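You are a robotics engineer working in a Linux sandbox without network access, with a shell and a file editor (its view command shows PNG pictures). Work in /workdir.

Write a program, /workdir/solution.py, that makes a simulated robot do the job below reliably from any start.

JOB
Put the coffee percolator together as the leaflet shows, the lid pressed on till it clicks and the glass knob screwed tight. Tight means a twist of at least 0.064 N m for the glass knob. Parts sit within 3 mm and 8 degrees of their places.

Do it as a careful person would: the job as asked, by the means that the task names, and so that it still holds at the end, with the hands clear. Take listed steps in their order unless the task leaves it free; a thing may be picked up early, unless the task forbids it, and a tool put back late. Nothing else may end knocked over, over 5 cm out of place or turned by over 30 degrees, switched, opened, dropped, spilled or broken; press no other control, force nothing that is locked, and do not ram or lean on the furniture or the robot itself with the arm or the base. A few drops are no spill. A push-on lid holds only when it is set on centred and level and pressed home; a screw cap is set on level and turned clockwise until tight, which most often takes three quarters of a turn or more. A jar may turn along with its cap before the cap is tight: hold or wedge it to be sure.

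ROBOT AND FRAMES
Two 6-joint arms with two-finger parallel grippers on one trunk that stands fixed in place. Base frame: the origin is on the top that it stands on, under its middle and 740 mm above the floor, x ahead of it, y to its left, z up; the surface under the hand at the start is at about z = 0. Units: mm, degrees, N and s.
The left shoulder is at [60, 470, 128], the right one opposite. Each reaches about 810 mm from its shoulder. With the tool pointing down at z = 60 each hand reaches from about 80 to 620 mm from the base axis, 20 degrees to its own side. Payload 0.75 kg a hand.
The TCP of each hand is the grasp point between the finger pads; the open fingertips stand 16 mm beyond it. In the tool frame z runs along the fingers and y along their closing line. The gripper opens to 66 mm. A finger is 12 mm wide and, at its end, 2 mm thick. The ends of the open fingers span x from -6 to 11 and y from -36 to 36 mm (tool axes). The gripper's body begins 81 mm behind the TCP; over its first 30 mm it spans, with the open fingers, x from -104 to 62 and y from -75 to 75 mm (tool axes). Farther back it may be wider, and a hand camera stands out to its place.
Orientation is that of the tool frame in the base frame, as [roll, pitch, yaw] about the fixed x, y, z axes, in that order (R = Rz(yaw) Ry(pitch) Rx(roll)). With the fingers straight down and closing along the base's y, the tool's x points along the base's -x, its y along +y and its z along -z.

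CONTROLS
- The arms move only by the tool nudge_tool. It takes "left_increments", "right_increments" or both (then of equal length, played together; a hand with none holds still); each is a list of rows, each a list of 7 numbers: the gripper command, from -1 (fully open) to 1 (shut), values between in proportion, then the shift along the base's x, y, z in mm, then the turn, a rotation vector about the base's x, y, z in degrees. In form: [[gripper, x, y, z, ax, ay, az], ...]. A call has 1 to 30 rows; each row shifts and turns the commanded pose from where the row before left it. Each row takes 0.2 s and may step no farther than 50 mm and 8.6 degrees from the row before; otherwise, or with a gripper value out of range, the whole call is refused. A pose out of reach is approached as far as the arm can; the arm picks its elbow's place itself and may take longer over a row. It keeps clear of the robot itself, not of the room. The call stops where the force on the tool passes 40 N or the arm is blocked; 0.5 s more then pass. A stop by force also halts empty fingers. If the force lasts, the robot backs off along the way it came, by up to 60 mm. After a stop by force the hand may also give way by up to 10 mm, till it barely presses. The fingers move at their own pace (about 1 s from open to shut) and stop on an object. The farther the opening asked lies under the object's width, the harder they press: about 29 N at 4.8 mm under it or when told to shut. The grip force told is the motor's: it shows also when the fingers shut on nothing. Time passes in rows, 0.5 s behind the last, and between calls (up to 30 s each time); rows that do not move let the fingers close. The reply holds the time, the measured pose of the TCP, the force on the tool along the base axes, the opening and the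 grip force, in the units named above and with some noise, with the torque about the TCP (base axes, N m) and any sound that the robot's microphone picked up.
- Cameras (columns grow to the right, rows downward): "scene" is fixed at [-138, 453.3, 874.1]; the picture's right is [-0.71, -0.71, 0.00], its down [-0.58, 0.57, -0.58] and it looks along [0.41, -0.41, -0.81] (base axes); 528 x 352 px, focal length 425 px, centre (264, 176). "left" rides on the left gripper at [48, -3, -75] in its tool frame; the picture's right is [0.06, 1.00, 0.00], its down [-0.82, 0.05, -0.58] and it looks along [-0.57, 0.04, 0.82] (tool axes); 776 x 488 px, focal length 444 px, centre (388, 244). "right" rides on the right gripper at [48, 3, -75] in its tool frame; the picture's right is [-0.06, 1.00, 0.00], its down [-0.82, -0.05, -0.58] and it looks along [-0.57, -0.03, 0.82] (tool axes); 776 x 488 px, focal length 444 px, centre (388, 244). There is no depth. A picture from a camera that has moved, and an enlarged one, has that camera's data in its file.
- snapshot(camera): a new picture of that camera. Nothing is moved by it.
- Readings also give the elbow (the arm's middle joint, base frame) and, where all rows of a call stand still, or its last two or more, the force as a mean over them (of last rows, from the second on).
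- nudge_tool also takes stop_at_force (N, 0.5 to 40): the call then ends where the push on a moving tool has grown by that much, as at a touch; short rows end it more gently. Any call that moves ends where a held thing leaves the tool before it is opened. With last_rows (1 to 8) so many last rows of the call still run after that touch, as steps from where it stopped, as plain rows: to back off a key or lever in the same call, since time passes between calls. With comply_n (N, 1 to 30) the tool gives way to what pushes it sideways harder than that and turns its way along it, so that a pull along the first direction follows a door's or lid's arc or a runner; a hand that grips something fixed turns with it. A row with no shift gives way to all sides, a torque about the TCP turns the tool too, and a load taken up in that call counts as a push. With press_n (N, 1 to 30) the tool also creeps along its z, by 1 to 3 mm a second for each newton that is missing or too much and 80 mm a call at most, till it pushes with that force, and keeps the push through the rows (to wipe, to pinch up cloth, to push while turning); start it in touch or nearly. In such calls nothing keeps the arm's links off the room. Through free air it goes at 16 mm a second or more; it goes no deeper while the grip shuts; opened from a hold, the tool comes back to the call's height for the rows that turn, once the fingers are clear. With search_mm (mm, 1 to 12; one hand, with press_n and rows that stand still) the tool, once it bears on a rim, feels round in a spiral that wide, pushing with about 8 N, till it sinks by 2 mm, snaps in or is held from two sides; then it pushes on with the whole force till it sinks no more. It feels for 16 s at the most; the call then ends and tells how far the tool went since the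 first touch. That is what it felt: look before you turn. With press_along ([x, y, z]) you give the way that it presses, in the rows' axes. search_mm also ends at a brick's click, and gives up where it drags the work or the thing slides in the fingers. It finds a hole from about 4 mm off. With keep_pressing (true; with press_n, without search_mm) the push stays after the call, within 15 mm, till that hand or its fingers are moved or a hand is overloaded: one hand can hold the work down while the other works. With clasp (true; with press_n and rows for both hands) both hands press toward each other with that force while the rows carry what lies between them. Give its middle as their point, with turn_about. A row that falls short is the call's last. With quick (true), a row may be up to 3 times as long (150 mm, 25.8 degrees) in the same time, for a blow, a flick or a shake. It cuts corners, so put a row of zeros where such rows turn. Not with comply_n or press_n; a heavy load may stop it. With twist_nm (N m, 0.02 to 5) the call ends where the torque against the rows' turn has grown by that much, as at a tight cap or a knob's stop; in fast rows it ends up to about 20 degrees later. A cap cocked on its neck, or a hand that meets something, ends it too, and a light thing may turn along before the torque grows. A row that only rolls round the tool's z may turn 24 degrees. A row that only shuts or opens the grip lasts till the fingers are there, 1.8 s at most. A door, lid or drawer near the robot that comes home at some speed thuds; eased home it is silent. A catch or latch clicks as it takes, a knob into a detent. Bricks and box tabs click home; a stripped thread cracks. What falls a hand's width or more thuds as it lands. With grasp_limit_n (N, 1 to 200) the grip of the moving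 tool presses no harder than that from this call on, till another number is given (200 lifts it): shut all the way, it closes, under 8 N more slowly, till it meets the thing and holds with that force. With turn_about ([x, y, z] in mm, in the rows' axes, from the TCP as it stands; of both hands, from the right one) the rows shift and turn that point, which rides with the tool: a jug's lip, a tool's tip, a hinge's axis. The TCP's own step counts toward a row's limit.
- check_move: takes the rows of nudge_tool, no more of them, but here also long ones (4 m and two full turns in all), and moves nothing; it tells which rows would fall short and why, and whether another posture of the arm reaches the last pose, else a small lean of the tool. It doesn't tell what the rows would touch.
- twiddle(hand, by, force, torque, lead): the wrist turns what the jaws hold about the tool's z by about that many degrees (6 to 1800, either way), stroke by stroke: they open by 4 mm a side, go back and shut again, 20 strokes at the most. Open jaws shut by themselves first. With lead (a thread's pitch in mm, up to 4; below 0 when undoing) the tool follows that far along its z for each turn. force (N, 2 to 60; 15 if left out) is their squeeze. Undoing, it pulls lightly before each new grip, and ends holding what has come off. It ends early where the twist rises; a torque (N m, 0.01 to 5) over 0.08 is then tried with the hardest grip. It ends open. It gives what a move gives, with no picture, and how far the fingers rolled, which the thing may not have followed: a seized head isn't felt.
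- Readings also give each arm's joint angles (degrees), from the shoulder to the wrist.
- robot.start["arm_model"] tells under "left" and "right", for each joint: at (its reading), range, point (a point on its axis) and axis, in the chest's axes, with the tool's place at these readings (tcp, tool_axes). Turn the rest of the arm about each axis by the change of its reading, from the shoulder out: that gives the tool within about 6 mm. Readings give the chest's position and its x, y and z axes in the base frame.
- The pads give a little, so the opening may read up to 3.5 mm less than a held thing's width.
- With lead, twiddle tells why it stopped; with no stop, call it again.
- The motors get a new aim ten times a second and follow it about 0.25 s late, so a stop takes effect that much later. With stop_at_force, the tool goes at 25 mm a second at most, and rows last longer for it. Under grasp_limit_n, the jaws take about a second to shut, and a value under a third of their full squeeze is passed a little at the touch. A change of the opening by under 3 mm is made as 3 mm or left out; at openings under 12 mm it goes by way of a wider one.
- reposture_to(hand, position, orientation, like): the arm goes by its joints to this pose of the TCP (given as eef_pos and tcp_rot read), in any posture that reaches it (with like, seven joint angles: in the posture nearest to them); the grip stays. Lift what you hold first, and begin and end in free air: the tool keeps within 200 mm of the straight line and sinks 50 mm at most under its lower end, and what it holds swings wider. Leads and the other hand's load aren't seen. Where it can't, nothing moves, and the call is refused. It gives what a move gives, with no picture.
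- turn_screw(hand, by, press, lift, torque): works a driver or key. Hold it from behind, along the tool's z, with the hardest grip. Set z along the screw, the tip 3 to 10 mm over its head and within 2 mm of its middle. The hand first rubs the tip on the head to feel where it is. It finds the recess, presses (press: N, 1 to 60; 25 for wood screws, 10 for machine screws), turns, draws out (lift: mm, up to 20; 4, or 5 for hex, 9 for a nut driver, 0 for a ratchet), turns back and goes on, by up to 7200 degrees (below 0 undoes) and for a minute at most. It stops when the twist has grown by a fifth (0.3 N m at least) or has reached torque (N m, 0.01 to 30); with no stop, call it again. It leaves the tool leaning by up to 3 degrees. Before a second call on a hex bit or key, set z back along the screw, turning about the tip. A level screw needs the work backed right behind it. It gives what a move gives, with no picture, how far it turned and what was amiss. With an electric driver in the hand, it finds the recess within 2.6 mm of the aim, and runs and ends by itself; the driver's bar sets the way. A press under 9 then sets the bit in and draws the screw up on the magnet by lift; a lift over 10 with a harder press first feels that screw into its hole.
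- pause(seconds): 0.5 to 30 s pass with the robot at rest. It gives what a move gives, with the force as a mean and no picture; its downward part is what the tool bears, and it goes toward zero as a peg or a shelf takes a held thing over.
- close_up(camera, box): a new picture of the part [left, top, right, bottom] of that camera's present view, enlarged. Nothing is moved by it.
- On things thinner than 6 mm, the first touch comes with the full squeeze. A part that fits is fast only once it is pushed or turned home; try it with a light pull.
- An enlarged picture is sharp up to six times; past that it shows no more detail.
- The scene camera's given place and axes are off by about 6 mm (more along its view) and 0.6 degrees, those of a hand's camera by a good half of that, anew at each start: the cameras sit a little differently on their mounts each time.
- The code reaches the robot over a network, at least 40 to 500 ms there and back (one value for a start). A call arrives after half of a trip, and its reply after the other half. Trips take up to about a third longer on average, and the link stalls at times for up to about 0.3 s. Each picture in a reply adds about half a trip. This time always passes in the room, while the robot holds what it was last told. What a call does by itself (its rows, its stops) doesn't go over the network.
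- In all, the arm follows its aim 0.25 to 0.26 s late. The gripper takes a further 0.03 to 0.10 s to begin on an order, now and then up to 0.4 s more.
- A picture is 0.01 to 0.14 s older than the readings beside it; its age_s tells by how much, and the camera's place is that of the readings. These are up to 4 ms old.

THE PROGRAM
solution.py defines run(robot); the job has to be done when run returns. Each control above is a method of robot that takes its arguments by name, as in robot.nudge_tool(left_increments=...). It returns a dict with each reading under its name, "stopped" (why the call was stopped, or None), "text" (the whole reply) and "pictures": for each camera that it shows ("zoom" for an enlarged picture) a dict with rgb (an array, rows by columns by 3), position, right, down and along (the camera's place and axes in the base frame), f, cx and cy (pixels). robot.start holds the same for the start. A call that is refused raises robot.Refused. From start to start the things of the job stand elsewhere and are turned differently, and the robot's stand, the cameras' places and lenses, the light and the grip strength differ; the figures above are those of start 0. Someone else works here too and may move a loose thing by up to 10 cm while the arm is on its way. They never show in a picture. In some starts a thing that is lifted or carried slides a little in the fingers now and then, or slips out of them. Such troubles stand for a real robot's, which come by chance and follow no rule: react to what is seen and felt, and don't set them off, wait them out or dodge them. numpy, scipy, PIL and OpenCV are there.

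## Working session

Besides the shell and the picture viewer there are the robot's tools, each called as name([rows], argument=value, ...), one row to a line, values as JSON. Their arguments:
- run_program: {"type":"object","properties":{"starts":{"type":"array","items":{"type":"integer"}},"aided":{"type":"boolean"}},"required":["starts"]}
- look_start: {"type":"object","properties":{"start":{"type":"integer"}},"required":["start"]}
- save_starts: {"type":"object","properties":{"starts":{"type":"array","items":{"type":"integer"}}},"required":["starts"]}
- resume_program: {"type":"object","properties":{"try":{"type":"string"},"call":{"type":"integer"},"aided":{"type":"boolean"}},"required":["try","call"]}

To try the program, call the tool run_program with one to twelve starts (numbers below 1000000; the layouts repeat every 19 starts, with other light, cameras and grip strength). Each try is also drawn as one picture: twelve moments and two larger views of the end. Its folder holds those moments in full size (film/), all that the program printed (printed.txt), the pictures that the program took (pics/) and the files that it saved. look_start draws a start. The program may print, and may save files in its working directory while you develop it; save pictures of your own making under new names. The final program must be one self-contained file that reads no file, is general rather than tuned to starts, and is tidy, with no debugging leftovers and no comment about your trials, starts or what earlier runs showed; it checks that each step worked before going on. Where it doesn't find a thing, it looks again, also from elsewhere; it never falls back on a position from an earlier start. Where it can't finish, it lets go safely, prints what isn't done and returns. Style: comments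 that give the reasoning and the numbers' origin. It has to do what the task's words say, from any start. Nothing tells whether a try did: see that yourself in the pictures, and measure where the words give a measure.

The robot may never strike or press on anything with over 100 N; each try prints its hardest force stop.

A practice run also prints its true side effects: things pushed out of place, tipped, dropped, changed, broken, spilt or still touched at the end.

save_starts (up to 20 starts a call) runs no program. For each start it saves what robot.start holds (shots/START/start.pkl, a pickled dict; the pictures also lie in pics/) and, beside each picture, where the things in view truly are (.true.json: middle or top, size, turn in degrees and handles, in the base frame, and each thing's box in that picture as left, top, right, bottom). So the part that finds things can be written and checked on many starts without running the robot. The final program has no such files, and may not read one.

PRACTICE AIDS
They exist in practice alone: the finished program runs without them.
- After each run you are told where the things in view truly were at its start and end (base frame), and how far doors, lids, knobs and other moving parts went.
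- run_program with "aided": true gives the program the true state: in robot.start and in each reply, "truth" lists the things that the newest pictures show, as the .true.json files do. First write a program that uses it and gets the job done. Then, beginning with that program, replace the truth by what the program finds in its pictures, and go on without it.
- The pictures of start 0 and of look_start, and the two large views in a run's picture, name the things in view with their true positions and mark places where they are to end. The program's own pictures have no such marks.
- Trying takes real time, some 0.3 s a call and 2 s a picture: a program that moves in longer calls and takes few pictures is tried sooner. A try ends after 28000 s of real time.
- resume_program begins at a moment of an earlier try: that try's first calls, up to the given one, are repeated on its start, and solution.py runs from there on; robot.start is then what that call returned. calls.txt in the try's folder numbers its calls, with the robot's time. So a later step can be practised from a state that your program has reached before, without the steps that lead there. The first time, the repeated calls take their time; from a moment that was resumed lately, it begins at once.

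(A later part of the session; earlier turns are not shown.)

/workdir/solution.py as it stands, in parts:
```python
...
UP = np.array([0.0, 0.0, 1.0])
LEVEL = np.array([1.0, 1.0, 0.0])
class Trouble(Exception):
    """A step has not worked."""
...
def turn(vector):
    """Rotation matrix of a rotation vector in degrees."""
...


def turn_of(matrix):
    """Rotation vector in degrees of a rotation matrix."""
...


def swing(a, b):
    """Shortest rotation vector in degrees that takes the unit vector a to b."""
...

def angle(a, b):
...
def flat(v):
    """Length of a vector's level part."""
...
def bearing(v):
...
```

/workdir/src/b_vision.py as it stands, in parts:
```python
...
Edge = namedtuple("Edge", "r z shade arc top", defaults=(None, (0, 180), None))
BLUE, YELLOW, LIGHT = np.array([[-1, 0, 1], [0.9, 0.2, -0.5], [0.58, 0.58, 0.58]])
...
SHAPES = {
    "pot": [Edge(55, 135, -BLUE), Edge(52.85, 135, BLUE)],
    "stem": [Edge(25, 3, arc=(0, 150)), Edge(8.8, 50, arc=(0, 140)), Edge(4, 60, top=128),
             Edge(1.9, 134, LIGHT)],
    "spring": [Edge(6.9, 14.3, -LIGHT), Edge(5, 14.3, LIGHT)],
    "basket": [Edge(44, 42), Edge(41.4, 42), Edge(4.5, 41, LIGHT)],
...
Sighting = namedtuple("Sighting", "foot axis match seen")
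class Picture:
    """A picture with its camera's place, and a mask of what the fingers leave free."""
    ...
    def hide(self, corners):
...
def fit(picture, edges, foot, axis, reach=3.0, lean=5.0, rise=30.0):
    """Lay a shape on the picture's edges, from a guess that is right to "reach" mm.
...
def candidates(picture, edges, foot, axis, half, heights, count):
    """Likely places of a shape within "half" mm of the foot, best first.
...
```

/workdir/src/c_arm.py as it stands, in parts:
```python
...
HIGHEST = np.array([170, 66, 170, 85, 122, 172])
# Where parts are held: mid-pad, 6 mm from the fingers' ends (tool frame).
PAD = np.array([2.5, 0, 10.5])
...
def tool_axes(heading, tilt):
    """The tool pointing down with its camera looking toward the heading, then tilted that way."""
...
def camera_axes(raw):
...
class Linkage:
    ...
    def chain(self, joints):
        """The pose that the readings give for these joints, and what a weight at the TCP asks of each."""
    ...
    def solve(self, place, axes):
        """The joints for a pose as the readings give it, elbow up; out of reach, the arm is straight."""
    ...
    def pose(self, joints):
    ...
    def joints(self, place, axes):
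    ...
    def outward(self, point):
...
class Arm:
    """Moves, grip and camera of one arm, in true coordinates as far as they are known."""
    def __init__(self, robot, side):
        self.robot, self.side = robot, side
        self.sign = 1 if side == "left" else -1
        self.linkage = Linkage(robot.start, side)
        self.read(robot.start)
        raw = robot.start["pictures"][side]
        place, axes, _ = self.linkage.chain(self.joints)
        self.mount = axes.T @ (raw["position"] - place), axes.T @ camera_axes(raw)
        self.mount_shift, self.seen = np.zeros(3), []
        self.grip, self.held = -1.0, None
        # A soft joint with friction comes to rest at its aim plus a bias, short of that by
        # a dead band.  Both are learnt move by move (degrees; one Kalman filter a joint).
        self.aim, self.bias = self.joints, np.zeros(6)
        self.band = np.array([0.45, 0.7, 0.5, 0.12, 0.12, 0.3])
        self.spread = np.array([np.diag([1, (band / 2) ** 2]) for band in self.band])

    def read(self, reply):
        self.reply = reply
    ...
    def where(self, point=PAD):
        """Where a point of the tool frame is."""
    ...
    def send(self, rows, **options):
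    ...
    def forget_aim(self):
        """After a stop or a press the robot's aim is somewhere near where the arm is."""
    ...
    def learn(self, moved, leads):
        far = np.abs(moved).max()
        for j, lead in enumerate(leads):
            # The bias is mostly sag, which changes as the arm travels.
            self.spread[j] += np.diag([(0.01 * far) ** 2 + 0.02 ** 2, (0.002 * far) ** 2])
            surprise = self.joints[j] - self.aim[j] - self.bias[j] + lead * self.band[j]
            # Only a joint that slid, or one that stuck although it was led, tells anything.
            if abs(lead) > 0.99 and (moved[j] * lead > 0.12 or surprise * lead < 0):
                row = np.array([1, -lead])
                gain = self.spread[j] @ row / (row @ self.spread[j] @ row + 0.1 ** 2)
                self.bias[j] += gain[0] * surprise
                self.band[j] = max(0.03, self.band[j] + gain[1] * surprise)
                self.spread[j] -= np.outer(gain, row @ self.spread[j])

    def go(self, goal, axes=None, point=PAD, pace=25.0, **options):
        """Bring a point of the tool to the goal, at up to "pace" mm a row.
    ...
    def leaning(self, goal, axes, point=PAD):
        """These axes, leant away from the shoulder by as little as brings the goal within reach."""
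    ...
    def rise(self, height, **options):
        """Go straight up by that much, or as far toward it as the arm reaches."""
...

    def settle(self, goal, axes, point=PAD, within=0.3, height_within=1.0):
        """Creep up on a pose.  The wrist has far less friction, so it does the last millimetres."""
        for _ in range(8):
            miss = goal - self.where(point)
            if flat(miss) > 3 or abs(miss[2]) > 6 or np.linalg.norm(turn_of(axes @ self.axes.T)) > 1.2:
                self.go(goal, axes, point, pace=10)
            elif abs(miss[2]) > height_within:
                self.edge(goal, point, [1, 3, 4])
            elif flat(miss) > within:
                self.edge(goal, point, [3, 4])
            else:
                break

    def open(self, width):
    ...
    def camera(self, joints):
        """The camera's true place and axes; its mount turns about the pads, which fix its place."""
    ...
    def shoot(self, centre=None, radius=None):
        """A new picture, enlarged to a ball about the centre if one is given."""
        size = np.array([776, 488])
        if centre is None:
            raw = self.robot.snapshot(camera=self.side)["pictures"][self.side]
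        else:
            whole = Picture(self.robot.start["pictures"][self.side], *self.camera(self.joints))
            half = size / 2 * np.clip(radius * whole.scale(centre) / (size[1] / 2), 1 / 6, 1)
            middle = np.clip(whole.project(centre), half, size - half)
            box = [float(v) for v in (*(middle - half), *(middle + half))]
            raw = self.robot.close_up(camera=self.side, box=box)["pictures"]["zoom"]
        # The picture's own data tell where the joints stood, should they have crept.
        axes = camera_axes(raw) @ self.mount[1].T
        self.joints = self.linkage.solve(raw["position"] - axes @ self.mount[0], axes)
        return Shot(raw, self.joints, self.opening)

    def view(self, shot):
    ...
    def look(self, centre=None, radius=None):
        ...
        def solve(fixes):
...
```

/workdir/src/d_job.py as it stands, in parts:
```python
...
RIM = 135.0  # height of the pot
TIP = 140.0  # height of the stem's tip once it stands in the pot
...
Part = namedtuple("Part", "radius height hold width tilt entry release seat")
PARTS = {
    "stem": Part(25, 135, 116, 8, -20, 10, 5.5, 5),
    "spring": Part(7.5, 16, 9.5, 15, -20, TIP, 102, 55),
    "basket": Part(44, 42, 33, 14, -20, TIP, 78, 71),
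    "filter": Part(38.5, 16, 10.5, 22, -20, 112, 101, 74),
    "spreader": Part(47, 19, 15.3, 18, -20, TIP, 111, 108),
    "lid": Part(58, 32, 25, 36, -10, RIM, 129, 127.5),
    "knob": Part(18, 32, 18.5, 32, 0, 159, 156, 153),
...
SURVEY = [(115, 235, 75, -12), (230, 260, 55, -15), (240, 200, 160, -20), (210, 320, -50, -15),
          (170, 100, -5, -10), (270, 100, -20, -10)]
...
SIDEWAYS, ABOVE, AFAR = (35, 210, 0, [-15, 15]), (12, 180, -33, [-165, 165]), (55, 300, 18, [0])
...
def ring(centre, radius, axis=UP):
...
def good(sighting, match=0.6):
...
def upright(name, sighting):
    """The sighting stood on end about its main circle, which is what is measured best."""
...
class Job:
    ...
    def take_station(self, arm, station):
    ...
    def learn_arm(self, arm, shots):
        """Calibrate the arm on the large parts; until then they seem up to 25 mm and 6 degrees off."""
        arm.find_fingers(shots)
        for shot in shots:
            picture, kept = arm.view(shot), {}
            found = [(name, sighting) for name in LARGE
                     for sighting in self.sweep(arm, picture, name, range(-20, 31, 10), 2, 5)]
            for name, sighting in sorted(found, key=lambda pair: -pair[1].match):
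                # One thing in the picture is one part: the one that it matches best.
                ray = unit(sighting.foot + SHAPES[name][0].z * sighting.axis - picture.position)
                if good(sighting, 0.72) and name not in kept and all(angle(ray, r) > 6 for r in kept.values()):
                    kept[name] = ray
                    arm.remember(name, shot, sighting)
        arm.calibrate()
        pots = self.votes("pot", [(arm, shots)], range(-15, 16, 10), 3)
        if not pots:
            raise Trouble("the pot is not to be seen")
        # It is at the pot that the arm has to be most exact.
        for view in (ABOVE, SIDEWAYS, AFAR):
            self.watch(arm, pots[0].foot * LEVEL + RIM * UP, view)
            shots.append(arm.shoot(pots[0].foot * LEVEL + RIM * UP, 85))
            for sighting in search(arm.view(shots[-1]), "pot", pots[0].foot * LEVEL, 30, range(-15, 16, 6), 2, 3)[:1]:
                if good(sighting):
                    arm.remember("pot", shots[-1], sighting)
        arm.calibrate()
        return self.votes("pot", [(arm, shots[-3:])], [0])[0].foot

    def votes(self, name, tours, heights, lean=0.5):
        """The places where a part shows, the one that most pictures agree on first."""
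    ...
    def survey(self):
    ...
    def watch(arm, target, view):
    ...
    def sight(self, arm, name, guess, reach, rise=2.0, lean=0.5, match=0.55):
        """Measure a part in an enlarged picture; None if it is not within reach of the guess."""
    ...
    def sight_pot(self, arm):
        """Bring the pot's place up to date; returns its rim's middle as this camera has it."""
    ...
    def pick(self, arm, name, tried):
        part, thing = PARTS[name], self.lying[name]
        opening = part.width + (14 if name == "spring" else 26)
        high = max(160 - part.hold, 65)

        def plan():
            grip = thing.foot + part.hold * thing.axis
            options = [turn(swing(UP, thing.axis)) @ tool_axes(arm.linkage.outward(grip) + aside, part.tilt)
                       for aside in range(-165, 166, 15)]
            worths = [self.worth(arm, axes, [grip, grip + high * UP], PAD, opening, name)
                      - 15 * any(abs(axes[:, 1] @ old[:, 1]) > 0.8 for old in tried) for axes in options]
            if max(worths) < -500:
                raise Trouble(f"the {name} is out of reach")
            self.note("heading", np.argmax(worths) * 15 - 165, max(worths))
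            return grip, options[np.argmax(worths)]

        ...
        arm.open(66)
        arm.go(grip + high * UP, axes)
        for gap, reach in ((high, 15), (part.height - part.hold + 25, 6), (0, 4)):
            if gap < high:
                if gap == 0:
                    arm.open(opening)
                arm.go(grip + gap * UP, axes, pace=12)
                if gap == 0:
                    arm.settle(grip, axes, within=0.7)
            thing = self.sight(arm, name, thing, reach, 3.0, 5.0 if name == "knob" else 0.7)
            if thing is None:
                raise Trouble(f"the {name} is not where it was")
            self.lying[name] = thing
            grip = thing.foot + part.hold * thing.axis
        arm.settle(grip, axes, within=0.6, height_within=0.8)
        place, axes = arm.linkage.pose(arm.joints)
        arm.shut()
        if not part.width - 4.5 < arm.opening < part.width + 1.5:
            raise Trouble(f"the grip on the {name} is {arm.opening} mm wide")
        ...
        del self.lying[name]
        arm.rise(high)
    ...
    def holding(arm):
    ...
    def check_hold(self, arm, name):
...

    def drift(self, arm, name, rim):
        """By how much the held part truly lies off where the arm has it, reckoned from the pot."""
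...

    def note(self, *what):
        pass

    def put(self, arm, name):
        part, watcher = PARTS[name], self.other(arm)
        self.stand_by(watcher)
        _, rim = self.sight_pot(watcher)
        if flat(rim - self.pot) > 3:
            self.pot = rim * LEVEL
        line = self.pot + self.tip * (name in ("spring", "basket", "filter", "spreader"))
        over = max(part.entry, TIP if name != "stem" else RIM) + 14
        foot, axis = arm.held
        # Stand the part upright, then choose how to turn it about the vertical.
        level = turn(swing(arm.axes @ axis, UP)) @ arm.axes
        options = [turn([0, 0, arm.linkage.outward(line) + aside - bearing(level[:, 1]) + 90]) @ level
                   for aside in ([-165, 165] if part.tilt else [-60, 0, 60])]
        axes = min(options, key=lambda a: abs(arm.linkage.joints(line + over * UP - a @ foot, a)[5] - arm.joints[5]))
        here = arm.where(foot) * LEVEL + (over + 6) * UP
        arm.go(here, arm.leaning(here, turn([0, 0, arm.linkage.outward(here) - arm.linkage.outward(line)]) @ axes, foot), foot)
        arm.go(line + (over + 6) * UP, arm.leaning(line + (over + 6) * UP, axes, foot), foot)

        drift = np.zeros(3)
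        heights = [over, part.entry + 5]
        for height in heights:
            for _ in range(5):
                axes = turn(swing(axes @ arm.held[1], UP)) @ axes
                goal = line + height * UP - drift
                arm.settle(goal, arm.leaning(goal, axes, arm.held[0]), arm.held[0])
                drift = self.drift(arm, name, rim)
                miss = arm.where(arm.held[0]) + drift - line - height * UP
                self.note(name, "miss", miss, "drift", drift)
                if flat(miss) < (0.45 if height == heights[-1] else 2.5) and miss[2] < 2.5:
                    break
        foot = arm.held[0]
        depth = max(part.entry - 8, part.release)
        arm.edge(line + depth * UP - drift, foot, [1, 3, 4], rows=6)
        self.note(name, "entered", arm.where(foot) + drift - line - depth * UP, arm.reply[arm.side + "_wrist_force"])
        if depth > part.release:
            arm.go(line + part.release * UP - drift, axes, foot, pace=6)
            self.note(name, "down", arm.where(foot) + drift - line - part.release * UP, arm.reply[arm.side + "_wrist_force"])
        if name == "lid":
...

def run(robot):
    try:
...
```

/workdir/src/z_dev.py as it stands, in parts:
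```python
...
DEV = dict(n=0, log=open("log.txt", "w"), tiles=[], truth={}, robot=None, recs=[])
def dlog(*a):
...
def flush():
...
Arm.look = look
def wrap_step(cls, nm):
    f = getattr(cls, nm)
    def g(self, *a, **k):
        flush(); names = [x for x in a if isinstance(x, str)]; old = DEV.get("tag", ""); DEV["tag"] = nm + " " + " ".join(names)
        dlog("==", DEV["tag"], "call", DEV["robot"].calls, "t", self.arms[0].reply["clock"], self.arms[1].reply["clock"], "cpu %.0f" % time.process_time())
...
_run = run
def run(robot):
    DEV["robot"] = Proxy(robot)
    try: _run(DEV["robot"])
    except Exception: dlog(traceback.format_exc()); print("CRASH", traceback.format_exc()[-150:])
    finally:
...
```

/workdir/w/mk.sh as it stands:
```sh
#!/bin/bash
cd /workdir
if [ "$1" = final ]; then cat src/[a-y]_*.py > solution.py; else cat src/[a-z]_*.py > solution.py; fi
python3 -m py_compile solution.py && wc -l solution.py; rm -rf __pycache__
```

View /workdir/w/a.png

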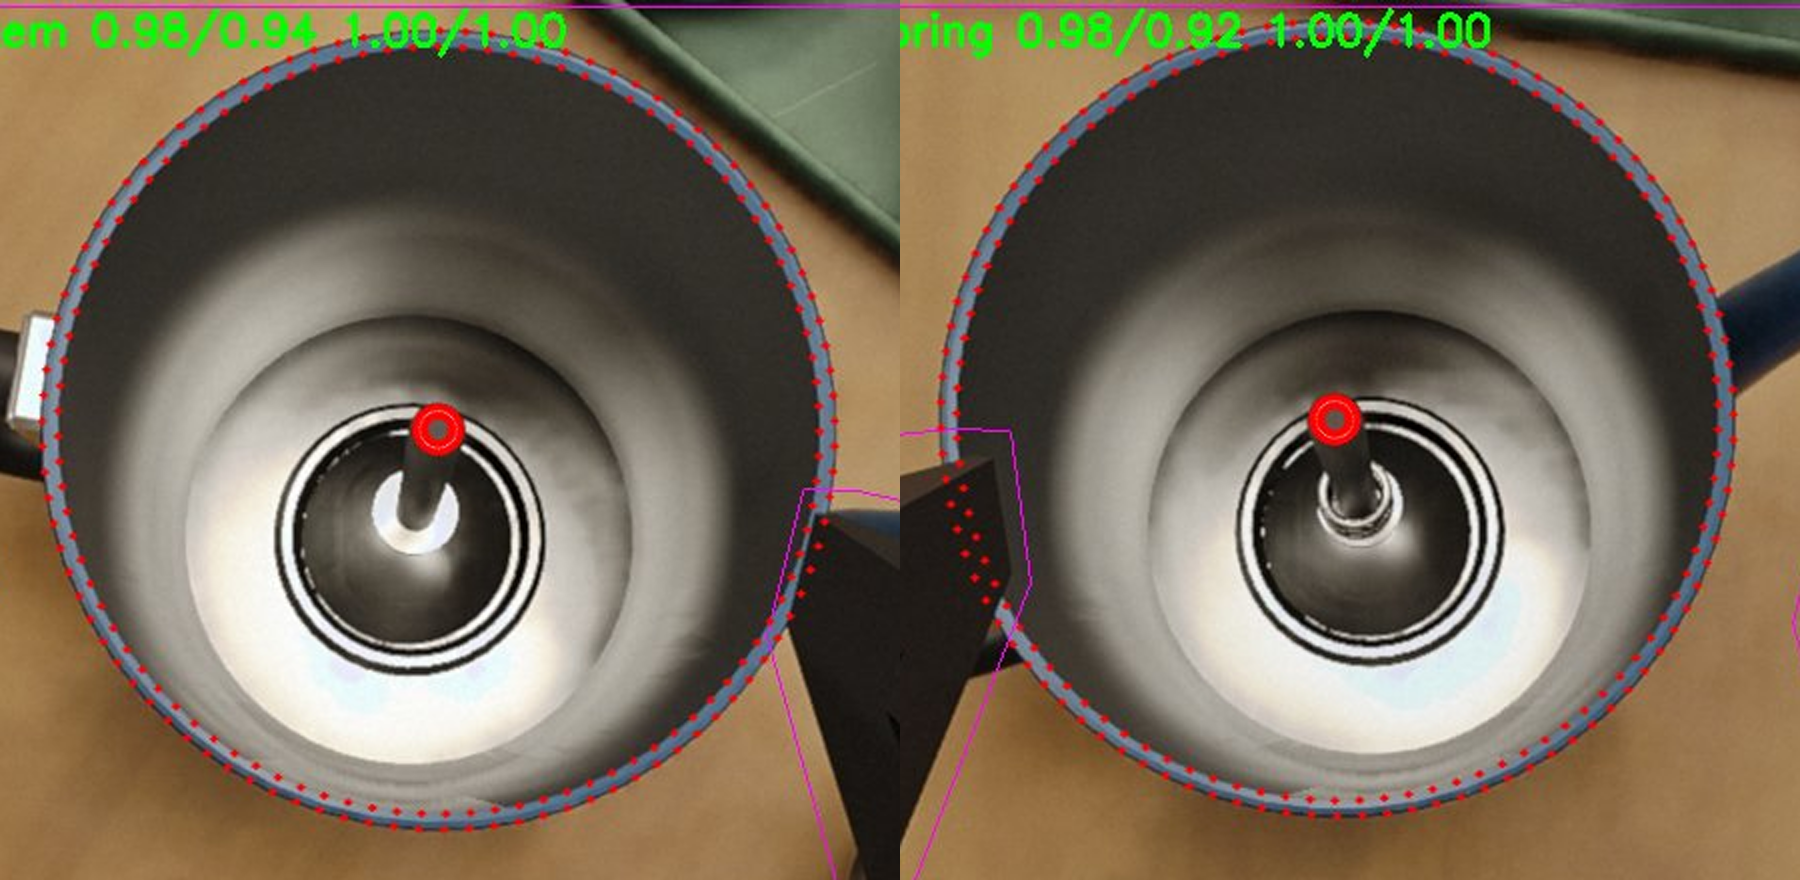

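```bash
cd /workdir; cp -r src src_v1; python3 - <<'E'
import re
p='src/c_arm.py'; s=open(p).read()
s=s.replace('''        raw = robot.start["pictures"][side]
        place, axes, _ = self.linkage.chain(self.joints)
        self.mount = axes.T @ (raw["position"] - place), axes.T @ camera_axes(raw)
''','''        self.lens = robot.start["pictures"][side]
        place, axes, _ = self.linkage.chain(self.joints)
        self.mount = axes.T @ (self.lens["position"] - place), axes.T @ camera_axes(self.lens)
''')
s=s.replace('Picture(self.robot.start["pictures"][self.side], *self.camera(self.joints))','Picture(self.lens, *self.camera(self.joints))')
s=s.replace('''        # A soft joint with friction comes to rest at its aim plus a bias, short of that by
        # a dead band.  Both are learnt move by move (degrees; one Kalman filter a joint).
        self.aim, self.bias = self.joints, np.zeros(6)
        self.band = np.array([0.45, 0.7, 0.5, 0.12, 0.12, 0.3])
        self.spread = np.array([np.diag([1, (band / 2) ** 2]) for band in self.band])
''','''        # A soft joint with friction comes to rest at its aim plus a bias, short of that by
        # a dead band.  Both are learnt move by move (degrees; one Kalman filter a joint).
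        # The first two joints of the wrist have next to no dead band.
        self.aim, self.bias = self.joints, np.zeros(6)
        self.band = np.array([0.4, 0.6, 0.4, 0.04, 0.04, 0.3])
        self.spread = np.array([np.diag([1, (band / 3) ** 2]) for band in self.band])
''')
s=s.replace('''            self.spread[j] += np.diag([(0.01 * far) ** 2 + 0.02 ** 2, (0.002 * far) ** 2])
            surprise = self.joints[j] - self.aim[j] - self.bias[j] + lead * self.band[j]
            # Only a joint that slid, or one that stuck although it was led, tells anything.
            if abs(lead) > 0.99 and (moved[j] * lead > 0.12 or surprise * lead < 0):
                row = np.array([1, -lead])
                gain = self.spread[j] @ row / (row @ self.spread[j] @ row + 0.1 ** 2)
''','''            self.spread[j] += np.diag([(0.01 * far) ** 2 + 0.03 ** 2, (0.003 * far * self.band[j]) ** 2])
            surprise = self.joints[j] - self.aim[j] - self.bias[j] + lead * self.band[j]
            # Only a joint that slid, or one that stuck although it was led, tells anything.
            if j in WRIST or abs(lead) > 0.99 and (moved[j] * lead > 0.12 or surprise * lead < 0):
                row = np.array([1, -lead])
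                # Each move ends some 0.17 degrees off by chance; that is averaged, not chased.
                gain = self.spread[j] @ row / (row @ self.spread[j] @ row + 0.17 ** 2)
''')
s=s.replace('''# Where parts are held''','''SHOULDER, WRIST = [1], [3, 4]
# Where parts are held''')
s=s.replace('''    def settle(self, goal, axes, point=PAD, within=0.3, height_within=1.0):
        """Creep up on a pose.  The wrist has far less friction, so it does the last millimetres."""
        for _ in range(8):
            miss = goal - self.where(point)
            if flat(miss) > 3 or abs(miss[2]) > 6 or np.linalg.norm(turn_of(axes @ self.axes.T)) > 1.2:
                self.go(goal, axes, point, pace=10)
            elif abs(miss[2]) > height_within:
                self.edge(goal, point, [1, 3, 4])
            elif flat(miss) > within:
                self.edge(goal, point, [3, 4])
            else:
                break
''','''    def settle(self, goal, axes, point=PAD, within=0.8, height_within=1.5):
        """Creep up on a pose.  The wrist has far less friction, so it does the last millimetres."""
        for _ in range(8):
            miss = goal - self.where(point)
            if flat(miss) > 3.5 or abs(miss[2]) > 12 or np.linalg.norm(turn_of(axes @ self.axes.T)) > 1.5:
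                self.go(goal, axes, point, pace=10)
            elif abs(miss[2]) > height_within:
                self.edge(goal, point, SHOULDER + WRIST, 2)
            elif flat(miss) > within:
                self.edge(goal, point, WRIST)
            else:
                break
''')
s=s.replace('''        axes = camera_axes(raw) @ self.mount[1].T
        self.joints = self.linkage.solve(raw["position"] - axes @ self.mount[0], axes)
''','''        axes = camera_axes(raw) @ self.mount[1].T
        self.note_shot(raw["position"] - axes @ self.mount[0], axes)
        self.joints = self.linkage.solve(raw["position"] - axes @ self.mount[0], axes)
''')
open(p,'w').write(s)

p='src/d_job.py'; s=open(p).read()
i=s.index('    def drift(self'); j=s.index('def run(robot):')
new='''    def note(self, *what):
        pass

    def sight_tip(self, picture, guess, reach):
        found = [fit(picture, SHAPES["tip"], place, UP, 1.2, 0.1, 0.1)
                 for place in candidates(picture, SHAPES["tip"], guess, UP, reach, [0], 3)]
        found = [s for s in found if good(s, 0.7)]
        return max(found, key=lambda s: s.match * s.seen).foot if found else None

    def locate(self, arm, name, line):
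        """The foot of the line that the held part has to go down, as its own camera has it."""
        held = self.holding(arm)
        if name in ("stem", "knob"):
            under, height = ("pot", 0) if name == "stem" else ("lid", PARTS["lid"].seat)
            picture = arm.look(line + RIM * UP, 70)
            for edge in SHAPES[name]:
                picture.hide(ring(held.foot + edge.z * held.axis, edge.r + 1.5, held.axis))
            seen = fit(picture, SHAPES[under], line + height * UP, UP, 6, 0.3, 3)
            return upright(under, seen).foot - height * UP if good(seen) else None
        aside = self.tip * (name == "lid")
        picture = arm.look(line + aside + TIP * UP, 16)
        tip = self.sight_tip(picture, line + aside + TIP * UP, 7)
        return None if tip is None else tip - aside - TIP * UP

    def carry(self, arm, name, goal):
        """Bring the held part over the goal, upright; returns the tool's axes for that."""
        foot, axis = arm.held
        # Stand the part upright, then choose how to turn it about the vertical.
        level = turn(swing(arm.axes @ axis, UP)) @ arm.axes
        options = [turn([0, 0, arm.linkage.outward(goal) + aside - bearing(level[:, 1]) + 90]) @ level
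                   for aside in ([-165, 165] if PARTS[name].tilt else [-60, 0, 60])]
        axes = min(options, key=lambda a: abs(arm.linkage.joints(goal - a @ foot, a)[5] - arm.joints[5]))
        here = arm.where(foot) * LEVEL + goal[2] * UP
        back = turn([0, 0, arm.linkage.outward(here) - arm.linkage.outward(goal)])
        arm.go(here, arm.leaning(here, back @ axes, foot), foot)
        arm.go(goal, arm.leaning(goal, axes, foot), foot)
        return axes

    def hover(self, arm, name, line, axes, height, within):
        """Hold the part upright at this height on the line, which is measured anew."""
        for _ in range(4):
            axes = turn(swing(axes @ arm.held[1], UP)) @ axes
            goal = line + height * UP
            arm.settle(goal, arm.leaning(goal, axes, arm.held[0]), arm.held[0], within, 2)
            # Deep in the pot the stem's foot can't be told from the ring that it goes into.
            if height > 100:
                self.check_hold(arm, name)
            seen = self.locate(arm, name, line)
            self.note(name, "line", seen, None if seen is None else arm.where(arm.held[0]) - seen - height * UP)
            if seen is None:
                raise Trouble(f"the place for the {name} is not where it was")
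            line = seen
            if flat(arm.where(arm.held[0]) - line) < within + 0.4 and angle(self.holding(arm).axis, UP) < 1.5:
                break
        return line, axes

    def put(self, arm, name):
        part = PARTS[name]
        threaded = name not in ("stem", "lid", "knob")
        line = self.pot + self.tip * threaded
        over = max(part.entry, TIP) + 12
        axes = self.carry(arm, name, line + (over + 8) * UP)
        line, axes = self.hover(arm, name, line, axes, over, 2)
        depth = max(part.entry - 9, part.release)
        for _ in range(5):
            line, axes = self.hover(arm, name, line, axes, part.entry + 6, 0.7)
            arm.edge(line + depth * UP, arm.held[0], SHOULDER + WRIST, 6)
            miss = arm.where(arm.held[0]) - line - depth * UP
            self.note(name, "entered", miss, arm.reply[arm.side + "_wrist_force"])
            if name != "stem":
                self.check_hold(arm, name)
                seen = self.locate(arm, name, line)
                self.note(name, "line", seen, None if seen is None else arm.where(arm.held[0]) - seen - depth * UP)
            if miss[2] < 4 or not threaded:
                break
        else:
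            raise Trouble(f"the {name} doesn't go in")
        if threaded:
            # The stem has 3 mm of play in its well, and goes with the part: leave it in the middle.
            goal = line - self.tip + part.release * UP
            arm.go(goal, axes, arm.held[0], pace=5, stop_at_force=18)
            self.note(name, "down", arm.where(arm.held[0]) - goal, arm.reply[arm.side + "_wrist_force"])
            arm.settle(goal, axes, arm.held[0], 1.0, 3)
        if name == "lid":
            self.press_lid(arm)
        if name == "knob":
            self.screw(arm)
        arm.open(part.width + 9)
        arm.rise(max(175 - arm.where()[2], 35), pace=12)
        arm.open(66)

    def press_lid(self, arm):
        arm.send([[0] * 6] * 10, press_n=28, press_along=[0, 0, -1])
        arm.forget_aim()
        self.note(arm.reply["text"], arm.where(arm.held[0]))

    def screw(self, arm):
        arm.read(self.robot.twiddle(hand=arm.side, by=720, torque=0.12, lead=2))
        arm.forget_aim()
        self.note(arm.reply["text"])

    def inspect(self, arm, name):
        """Look into the pot from above: how the part lies off its seat, or None if it is not there."""
        part = PARTS[name]
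        top = max(RIM, part.seat + part.height)
        self.watch(arm, self.pot + top * UP, ABOVE)
        if name in ("lid", "knob"):
            picture, rim = arm.look(self.pot + RIM * UP, 68), self.pot + RIM * UP
        else:
            picture, rim = self.sight_pot(arm)
            tip = self.sight_tip(picture, rim + (TIP - RIM) * UP, 8)
            self.note("tip", None if tip is None else tip - rim, "rim", rim)
            if tip is not None:
                self.tip = (tip - rim) * LEVEL
        seat = rim + (part.seat - RIM) * UP
        seen = self.sight(arm, name, Sighting(seat, UP, 0, 0), 5, 5.0, 2.0, 0.2)
        self.note(name, "seated", seen and (seen.foot - seat, angle(seen.axis, UP), seen.match))

    def step(self, name):
        arm = self.arms[int(self.lying[name].foot[1] < self.pot[1])]
        self.pick(arm, name, [])
        self.put(arm, name)
        self.inspect(arm, name)
        self.take_station(arm, SURVEY[0])
        self.done.append(name)

    def run(self):
        self.survey()
        self.front = max(thing.foot[0] for thing in self.lying.values())
        for name in PARTS:
            self.step(name)


'''
s=s[:i]+new+s[j:]
s=s.replace('''    "spring": Part(7.5, 16, 9.5, 15, -20, TIP, 102, 55),
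    "basket": Part(44, 42, 33, 14, -20, TIP, 78, 71),
    "filter": Part(38.5, 16, 10.5, 22, -20, 112, 101, 74),
    "spreader": Part(47, 19, 15.3, 18, -20, TIP, 111, 108),
    "lid": Part(58, 32, 25, 36, -10, RIM, 129, 127.5),''','''    "spring": Part(7.5, 16, 10, 15, -28, TIP, 102, 55),
    "basket": Part(44, 42, 33, 14, -28, TIP, 78, 71),
    "filter": Part(38.5, 16, 11, 22, -24, 112, 101, 74),
    "spreader": Part(47, 19, 15.3, 18, -28, TIP, 111, 108),
    "lid": Part(58, 32, 25, 36, -16, RIM, 129, 127.5),''')
s=s.replace('''            options = [turn(swing(UP, thing.axis)) @ tool_axes(arm.linkage.outward(grip) + aside, part.tilt)''','''            options = [turn(swing(UP, thing.axis)) @ tool_axes(arm.linkage.outward(grip) + aside, tilt)''')
s=s.replace('''        high = max(160 - part.hold, 65)
''','''        high = max(160 - part.hold, 65)
        eye = arm.mount[0] + arm.mount_shift - PAD
        tilt = -bearing([-eye[2], eye[0]]) if part.tilt == -28 else part.tilt
''')
s=s.replace("arm.settle(grip, axes, within=0.7)","arm.settle(grip, axes, within=1.5)").replace("arm.settle(grip, axes, within=0.6, height_within=0.8)","arm.settle(grip, axes, within=0.9, height_within=0.9)")
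s=s.replace('''        return self.votes("pot", [(arm, shots[-3:])], [0])[0].foot''','''        self.take_station(arm, SURVEY[0])
        return self.votes("pot", [(arm, shots[-3:])], [0])[0].foot''')
open(p,'w').write(s)

p='src/b_vision.py'; s=open(p).read()
s=s.replace('''    "spring": [''','''    "tip": [Edge(3, 0, -LIGHT), Edge(1.9, 0, LIGHT)],
    "spring": [''')
open(p,'w').write(s)

p='src/z_dev.py'; s=open(p).read()
s=s.replace('''        flush(); names =''','''        flush(); dump(self, nm, a); names =''')
s=s.replace('''def wrap_step(''','''def note_shot(self, place, axes):
    p, a, _ = self.linkage.chain(self.joints); dlog("        edge shot", place - p, turn_of(axes @ a.T))
Arm.note_shot = note_shot
def plain(x):
    if isinstance(x, tuple) and hasattr(x, "_fields"): return ("__nt", type(x).__name__, [plain(v) for v in x])
    if isinstance(x, (list, tuple)): return type(x)(plain(v) for v in x)
    if isinstance(x, dict): return {k: plain(v) for k, v in x.items() if k != "pictures"} if "rgb" not in x else dict(x, rgb=x["rgb"].shape)
    if isinstance(x, (Arm, Linkage, Job)): return ("__ob", type(x).__name__, {k: plain(v) for k, v in x.__dict__.items() if k != "robot"})
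    return x
def unplain(x, robot):
    if isinstance(x, tuple) and len(x) == 3 and isinstance(x[0], str) and x[0] == "__nt": return globals()[x[1]](*[unplain(v, robot) for v in x[2]])
    if isinstance(x, tuple) and len(x) == 3 and isinstance(x[0], str) and x[0] == "__ob":
        o = object.__new__(globals()[x[1]]); o.__dict__.update({k: unplain(v, robot) for k, v in x[2].items()}); o.robot = robot; return o
    if isinstance(x, (list, tuple)): return type(x)(unplain(v, robot) for v in x)
    if isinstance(x, dict): return {k: unplain(v, robot) for k, v in x.items()} if "rgb" not in x else dict(x, rgb=np.zeros(x["rgb"], "u1"))
    return x
def dump(job, nm, a):
    if nm != "survey": pickle.dump(plain(job), open("s%04d_%s_%s.pkl" % (DEV["robot"].calls, nm, "".join(x for x in a if isinstance(x, str))), "wb"))
def wrap_step(''')
s=s.replace('''    try: _run(DEV["robot"])''','''    try:
        if "RESUME" in globals():
            import base64; DEV["robot"].calls = RESUME[0]
            resumed(unplain(pickle.loads(base64.b64decode(RESUME[1])), DEV["robot"]))
        else: _run(DEV["robot"])''')
open(p,'w').write(s)
E
cat > w/res.py <<'E'
# usage: res.py RUN CALL 'code using job'
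import sys,glob,base64,os,textwrap
os.system('/workdir/w/mk.sh')
f=sorted(glob.glob('/workdir/runs/%s/s%04d_*.pkl'%(sys.argv[1],int(sys.argv[2]))))[0]; print(f)
open('/workdir/solution.py','a').write("\nRESUME=(%d,%r)\ndef resumed(job):\n    L, R = job.arms\n%s\n"%(int(sys.argv[2]),base64.b64encode(open(f,'rb').read()).decode(),textwrap.indent(sys.argv[3],'    ')))
E
cat > w/lg.sh <<'E'
#!/bin/bash
grep -v -E "  pic |^        edge" /workdir/runs/$1/log.txt | sed 's/array//g; s/np.float64//g; s/\(\.[0-9][0-9]\)[0-9]*/\1/g; s/  */ /g; s/\[ /[/g; s/[(),]//g' | cut -c1-${2:-190}
E
w/mk.sh
```

```text
1162 solution.py
```

run_program(starts=[3,4])

```text
start 3: the program ran to its end; ended at 262 s after 129 calls; force stops 0; side effects: perc spring is still touched; picture: runs/014_start3/film.png
truly, at the start (base frame, mm): percolator pot middle [189.0, 12.0, 68.0], turned 23.0 degrees; pump stem middle [278.0, 207.0, 73.0], turned -90.0 degrees; coil spring middle [132.0, 195.0, 13.0], turned 25.0 degrees; coffee basket middle [98.0, -175.0, 26.0], turned -94.0 degrees; mesh filter middle [115.0, 267.0, 13.0], turned 171.0 degrees; water spreader middle [228.0, 295.0, 15.0], turned -90.0 degrees; percolator lid middle [228.0, -180.0, 21.0], turned -80.0 degrees; glass knob middle [154.0, -333.0, 16.0], turned 143.0 degrees; percolator leaflet middle [465.0, 143.0, 133.0], turned -87.0 degrees; pump tray middle [193.0, 257.0, 7.0], turned -90.0 degrees; basket tray middle [169.0, -212.0, 6.0], turned -94.0 degrees
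truly, at the end (base frame, mm): percolator pot middle [189.0, 12.0, 68.0], turned 23.0 degrees; pump stem middle [184.0, 9.0, 72.0], turned 99.0 degrees; coil spring middle [185.0, 11.0, 161.0], turned 24.0 degrees; coffee basket middle [98.0, -175.0, 26.0], turned -94.0 degrees; mesh filter middle [115.0, 267.0, 13.0], turned 171.0 degrees; water spreader middle [228.0, 295.0, 15.0], turned -90.0 degrees; percolator lid middle [228.0, -180.0, 21.0], turned -80.0 degrees; glass knob middle [154.0, -333.0, 16.0], turned 143.0 degrees; basket tray middle [169.0, -212.0, 6.0], turned -94.0 degrees; pump tray middle [193.0, 257.0, 7.0], turned -90.0 degrees; percolator leaflet middle [465.0, 143.0, 133.0], turned -87.0 degrees
Not done: the place for the spring is not where it was

start 4: the program ran to its end; ended at 211 s after 82 calls; force stops 0; side effects: perc stem is still touched; picture: runs/014_start4/film.png
truly, at the start (base frame, mm): percolator pot middle [302.0, -22.0, 68.0], turned -19.0 degrees; pump stem middle [381.0, 212.0, 73.0], turned -92.0 degrees; coil spring middle [248.0, 219.0, 13.0], turned 0.0 degrees; coffee basket middle [206.0, -208.0, 26.0], turned 98.0 degrees; mesh filter middle [224.0, 299.0, 13.0], turned -92.0 degrees; water spreader middle [334.0, 302.0, 15.0], turned -92.0 degrees; percolator lid middle [337.0, -198.0, 21.0], turned 103.0 degrees; glass knob middle [233.0, -336.0, 18.0], turned 25.0 degrees; pump tray middle [297.0, 265.0, 7.0], turned -92.0 degrees; basket tray middle [294.0, -224.0, 6.0], turned -88.0 degrees; percolator leaflet middle [572.0, 0.0, 133.0], turned -92.0 degrees
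truly, at the end (base frame, mm): percolator pot middle [302.0, -22.0, 68.0], turned -19.0 degrees; pump stem middle [296.0, -20.0, 86.0], turned -118.0 degrees; coffee basket middle [206.0, -208.0, 26.0], turned 98.0 degrees; mesh filter middle [224.0, 299.0, 13.0], turned -92.0 degrees; water spreader middle [334.0, 302.0, 15.0], turned -92.0 degrees; percolator lid middle [337.0, -198.0, 21.0], turned 103.0 degrees; glass knob middle [233.0, -336.0, 18.0], turned 25.0 degrees; basket tray middle [294.0, -224.0, 6.0], turned -88.0 degrees; percolator leaflet middle [572.0, 0.0, 133.0], turned -92.0 degrees; pump tray middle [297.0, 265.0, 7.0], turned -92.0 degrees
Not done: the place for the stem is not where it was
```

```bash
cd /workdir; w/lg.sh 014_start3 | tail -22; w/lg.sh 014_start4 | tail -28; grep "edge" runs/014_start3/log.txt | tail -42 | cut -c1-150; python3 - <<'E'
import cv2,glob,numpy as np
a=sorted(glob.glob('/workdir/runs/014_start3/d*.jpg'))[-2:]+sorted(glob.glob('/workdir/runs/014_start4/d*.jpg'))[-2:]
i=[cv2.imread(f) for f in a]; cv2.imwrite('/workdir/w/a.png',np.vstack([np.hstack(i[:2]),np.hstack(i[2:])]))
E
```

```text
 sight stem [189.19 1.49 155.14] [0.98 -0.24 0.18] [-0.15 -0.04] 0.75 pad [188.95 1.18 270.67] w 6.5
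 stem line [188.33 2.48 1.56] [0.86 -0.99 1.57]
 stem line [187.85 2.2 -1.08] [1.91 -0.23 4.07]
 stem line [187.45 2.11 -1.14] [1.2 0.46 -0.65]
 stem line [187.61 2.18 -1.43] [-1.54 -1.82 -0.02]
 stem line [187.66 2.1 -1.31] [0.14 -0.31 -0.17]
 stem entered [2.02 -1.87 3.29] [-0.3 1.0 2.6]
== inspect stem call 99 t 205.1 128.2 cpu 30
 tip [0.59 0.19 5.01] rim [188.31 2.93 135.81]
 sight stem [188.94 2.51 1.47] [0.63 -0.43 -4.33] [0.08 -0.07] 0.8 pad [180.66 32.47 220.69] w 65.9
 stem seated [0.63 -0.43 -4.33] 0.11 0.79
== pick spring call 105 t 221.9 128.2 cpu 30
 heading -165 30.28
 sight spring [140.  188.68 5. ] [0.17 -0.29 0. ] [0. -0.] 0.6 pad [139.1 190.94 164.64] w 65.9
 sight spring [139.62 188.71 5. ] [-0.38 0.03 0. ] [0. -0.] 0.75 pad [137.6 191.45 45.28] w 65.9
 sight spring [139.64 188.17 4.98] [0.02 -0.54 -0.02] [0. -0.] 0.65 pad [139.43 187.67 14.8 ] w 29.1
 sight spring [160.76 187.29 160.06] [0.93 -0.36 0.05] [-5.09 0.44] 0.55 pad [159.74 187.24 169.77] w 13.7
== put spring call 123 t 253.9 128.2 cpu 31
 sight spring [191.12 3.77 151.21] [0.91 -0.38 -0.01] [-0.5 -0.1] 0.58 pad [190.41 4.05 160.8 ] w 13.7
 spring line None None
!! put spring the place for the spring is not where it was
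end cpu 31
== survey call 0 t 0.0 0.0 cpu 0
cal left 7 7 fsfsffs [1.6 0.6 0.8 1.1 1.6 2.7 0.6] [0.63 0.12 -1.64 -1.01 1.15 -0.5 -0.52 -0.15 0.28 0.37 -0.06 0.03 -0.09] [-5.98 -1.63 3.18]
votes pot [[291.0 -16.0 11.0] 0.35 1]
cal left 10 10 fsfsffsppp [1.5 0.6 0.8 1.3 2.2 2.6 0.7 0.6 0.5 0.9] [0.5 -0.28 -1.6 -0.86 1.12 0.07 -0.21 -0.04 0.28 0.42 -0.02 0.02 0.02] [-5.98 -1.63 3.18]
votes pot [[296.0 -23.0 1.0] 1.7 3]
cal right 10 10 lblbblbplp [1.1 0.6 0.7 0.9 1.2 0.5 0.8 1.7 0.4 1.1] [0.04 -0.09 2.35 0.31 -1.86 0.35 -0.19 -0.16 -0.01 -0. 0.2 -0.04 0.01] [0.88 1.44 3.42]
votes pot [[288.0 -18.0 2.0] 1.83 2]
cal right 13 13 lblbblbplpppp [1. 0.6 0.7 0.9 1.5 0.4 0.8 1.7 0.4 0.9 1.3 0.6 2. ] [0.04 -0.24 2.37 0.27 -1.89 0.35 0.1 -0.14 -0.25 0.01 0.19 -0.04 0.21] [0.88 1.44 3.42]
votes pot [[289.0 -16.0 0.0] 2.44 3]
votes lid [[336.0 -196.0 5.0] 3.64 4]
votes spreader [[332.0 301.0 5.0] 1.63 3 [206.0 -201.0 1.0] 0.37 1 [222.0 -204.0 1.0] 0.19 1]
votes basket [[206.0 -207.0 5.0] 3.33 4]
votes filter [[223.0 299.0 5.0] 3.8 4]
votes stem [[380.0 211.0 5.0] 2.3 3]
votes knob [[234.0 -334.0 4.0] 1.72 4]
votes spring [[247.0 219.0 5.0] 3.4 4]
== pick stem call 45 t 70.8 136.8 cpu 30
 heading -165 35.51
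 sight stem [379.88 210.97 5.15] [-0.52 -0.4  0.53] [0.04 -0.26] 0.71 pad [381.22 209.07 186.04] w 66.0
 sight stem [379.53 210.99 4.88] [-0.35 0.01 -0.27] [0.01 -0.3 ] 0.72 pad [379.52 211.05 162.44] w 66.0
 sight stem [379.63 210.73 4.77] [0.1  -0.26 -0.11] [0.04 -0.3 ] 0.7 pad [379.52 210.25 120.57] w 34.1
 sight stem [379.71 208.99 69.05] [0.21 -0.1  1.56] [0.33 -0.22] 0.72 pad [379.84 208.48 183.47] w 6.4
== put stem call 65 t 183.3 136.8 cpu 30
 sight stem [293.86 -20.1  151.51] [1.66 -1.05 0.51] [-0.52 0.31] 0.62 pad [292.64 -19.51 267.92] w 6.4
 stem line [292.48 -20.18 1.51] [1.39 0.07 -1.99]
 stem line None None
!! put stem the place for the stem is not where it was
end cpu 30
        edge shot [-0.01  0.01 -0.  ] [-0. -0.  0.]
        edge [1, 3, 4] [ 0.27 -2.48  2.75] -> [ 0.24  0.85 -1.69] dq [-0.01 -0.27 -0.28 -0.1  -0.39  0.01]
        edge shot [ 0.56 -0.07  0.  ] [-0.07 -0.2   0.  ]
        edge shot [ 0.02 -0.01 -0.  ] [-0.  0. -0.]
        edge [3, 4] [ 1.8  -1.71 -1.55] -> [-1.2   0.49 -2.23] dq [ 0.07  0.08 -0.11  0.42 -0.38  0.08]
        edge [1, 3, 4] [-1.2   0.49 -2.23] -> [ 0.53  0.99 -1.27] dq [-0.03  0.08  0.05 -0.32 -0.13  0.05]
        edge [3, 4] [ 0.53  0.99 -1.27] -> [ 1.12 -0.77 -1.15] dq [-0.02 -0.05  0.01 -0.07  0.33  0.14]
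        edge [3, 4] [ 1.12 -0.77 -1.15] -> [-0.23 -1.08 -1.11] dq [-0.02 -0.02  0.07  0.32 -0.06 -0.02]
        edge [3, 4] [-0.23 -1.08 -1.11] -> [-0.48  0.32 -1.44] dq [ 0.02  0.03 -0.06 -0.03 -0.2   0.03]
        edge shot [ 0.58 -0.06  0.01] [-0.06 -0.16 -0.06]
        edge [1, 3, 4] [-1.91  0.23 -4.07] -> [0.39 0.63 0.02] dq [-0.01  0.59 -0.16 -0.47 -0.01  0.04]
        edge [3, 4] [0.39 0.63 0.02] -> [-1.38 -0.76  0.69] dq [-0.01  0.06  0.03  0.42  0.14  0.02]
        edge [3, 4] [-1.38 -0.76  0.69] -> [-0.63 -0.46  0.76] dq [ 0.02 -0.02  0.04 -0.19 -0.08  0.03]
        edge [3, 4] [-0.63 -0.46  0.76] -> [-0.34 -0.59  0.67] dq [-0.05 -0.02  0.01  0.06  0.04 -0.18]
        edge shot [ 0.24 -0.11 -0.04] [-0.06 -0.09 -0.06]
        edge [3, 4] [-1.2  -0.46  0.65] -> [-0.73 -0.69  0.61] dq [-0.    0.01 -0.05 -0.08  0.12 -0.02]
        edge [3, 4] [-0.73 -0.69  0.61] -> [-0.73 -0.69  0.61] dq [0. 0. 0. 0. 0. 0.]
        edge [3, 4] [-0.73 -0.69  0.61] -> [-0.73 -0.69  0.61] dq [0. 0. 0. 0. 0. 0.]
        edge [3, 4] [-0.73 -0.69  0.61] -> [-0.61 -0.97  0.61] dq [ 0.02  0.03 -0.07 -0.06  0.13  0.06]
        edge [3, 4] [-0.61 -0.97  0.61] -> [-0.6  -1.06  0.21] dq [ 0.   -0.04 -0.03 -0.01  0.06  0.02]
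        edge [3, 4] [-0.6  -1.06  0.21] -> [-0.46  2.28 -0.34] dq [-0.03  0.04 -0.04 -0.06 -0.55 -0.11]
        edge [3, 4] [-0.46  2.28 -0.34] -> [-0.59 -0.52  0.1 ] dq [ 0.06 -0.05  0.06  0.02  0.45 -0.21]
        edge [3, 4] [-0.59 -0.52  0.1 ] -> [1.83 1.35 0.01] dq [-0.04  0.01 -0.01 -0.46 -0.24 -0.15]
        edge shot [ 0.24 -0.21 -0.29] [-0.1  -0.08 -0.03]
        edge [3, 4] [1.54 1.82 0.02] -> [ 0.45  1.41 -0.33] dq [-0.    0.04 -0.13  0.22  0.19  0.03]
        edge [3, 4] [ 0.45  1.41 -0.33] -> [ 0.45  1.41 -0.33] dq [0. 0. 0. 0. 0. 0.]
        edge [3, 4] [ 0.45  1.41 -0.33] -> [ 0.45  1.41 -0.33] dq [0. 0. 0. 0. 0. 0.]
        edge [3, 4] [ 0.45  1.41 -0.33] -> [ 0.45  1.41 -0.33] dq [0. 0. 0. 0. 0. 0.]
        edge [3, 4] [ 0.45  1.41 -0.33] -> [ 0.83 -0.56 -0.01] dq [ 0.   -0.05  0.06 -0.03  0.31  0.03]
        edge [3, 4] [ 0.83 -0.56 -0.01] -> [ 0.61  0.12 -0.11] dq [-0.01  0.04 -0.05  0.05 -0.08 -0.04]
        edge shot [ 0.49 -0.14 -0.16] [-0.06 -0.14 -0.06]
        edge [1, 3, 4] [ -0.14   0.31 -10.33] -> [-2.02  1.87 -3.29] dq [ 0.01  1.01 -0.1   0.35 -0.6  -0.05]
        edge shot [ 0.73  0.09 -0.12] [-0.06 -0.22 -0.05]
        edge shot [ 0.02  0.   -0.01] [ 0.   -0.01 -0.  ]
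        edge shot [ 0.44  0.16 -0.01] [-0.02 -0.21 -0.11]
        edge shot [ 0.35  0.21 -0.  ] [-0.07 -0.19 -0.01]
        edge [3, 4] [ 2.57  0.05 -0.09] -> [ 1.68  0.89 -1.39] dq [-0.12 -0.13 -0.03  1.37  0.22  1.98]
        edge [3, 4] [ 2.19 -0.47  0.48] -> [-0.24 -0.47 -0.22] dq [ 0.19 -0.05  0.05  1.51  0.21  1.38]
        edge shot [ 0.42 -0.33 -0.25] [-0.11 -0.16  0.05]
        edge shot [ 0.5  -0.27 -0.01] [-0.01 -0.16  0.01]
        edge shot [ 0.39 -0.   -0.14] [-0.01 -0.19  0.01]
        edge shot [ 0.11 -0.02  0.01] [-0.01 -0.   -0.  ]
```

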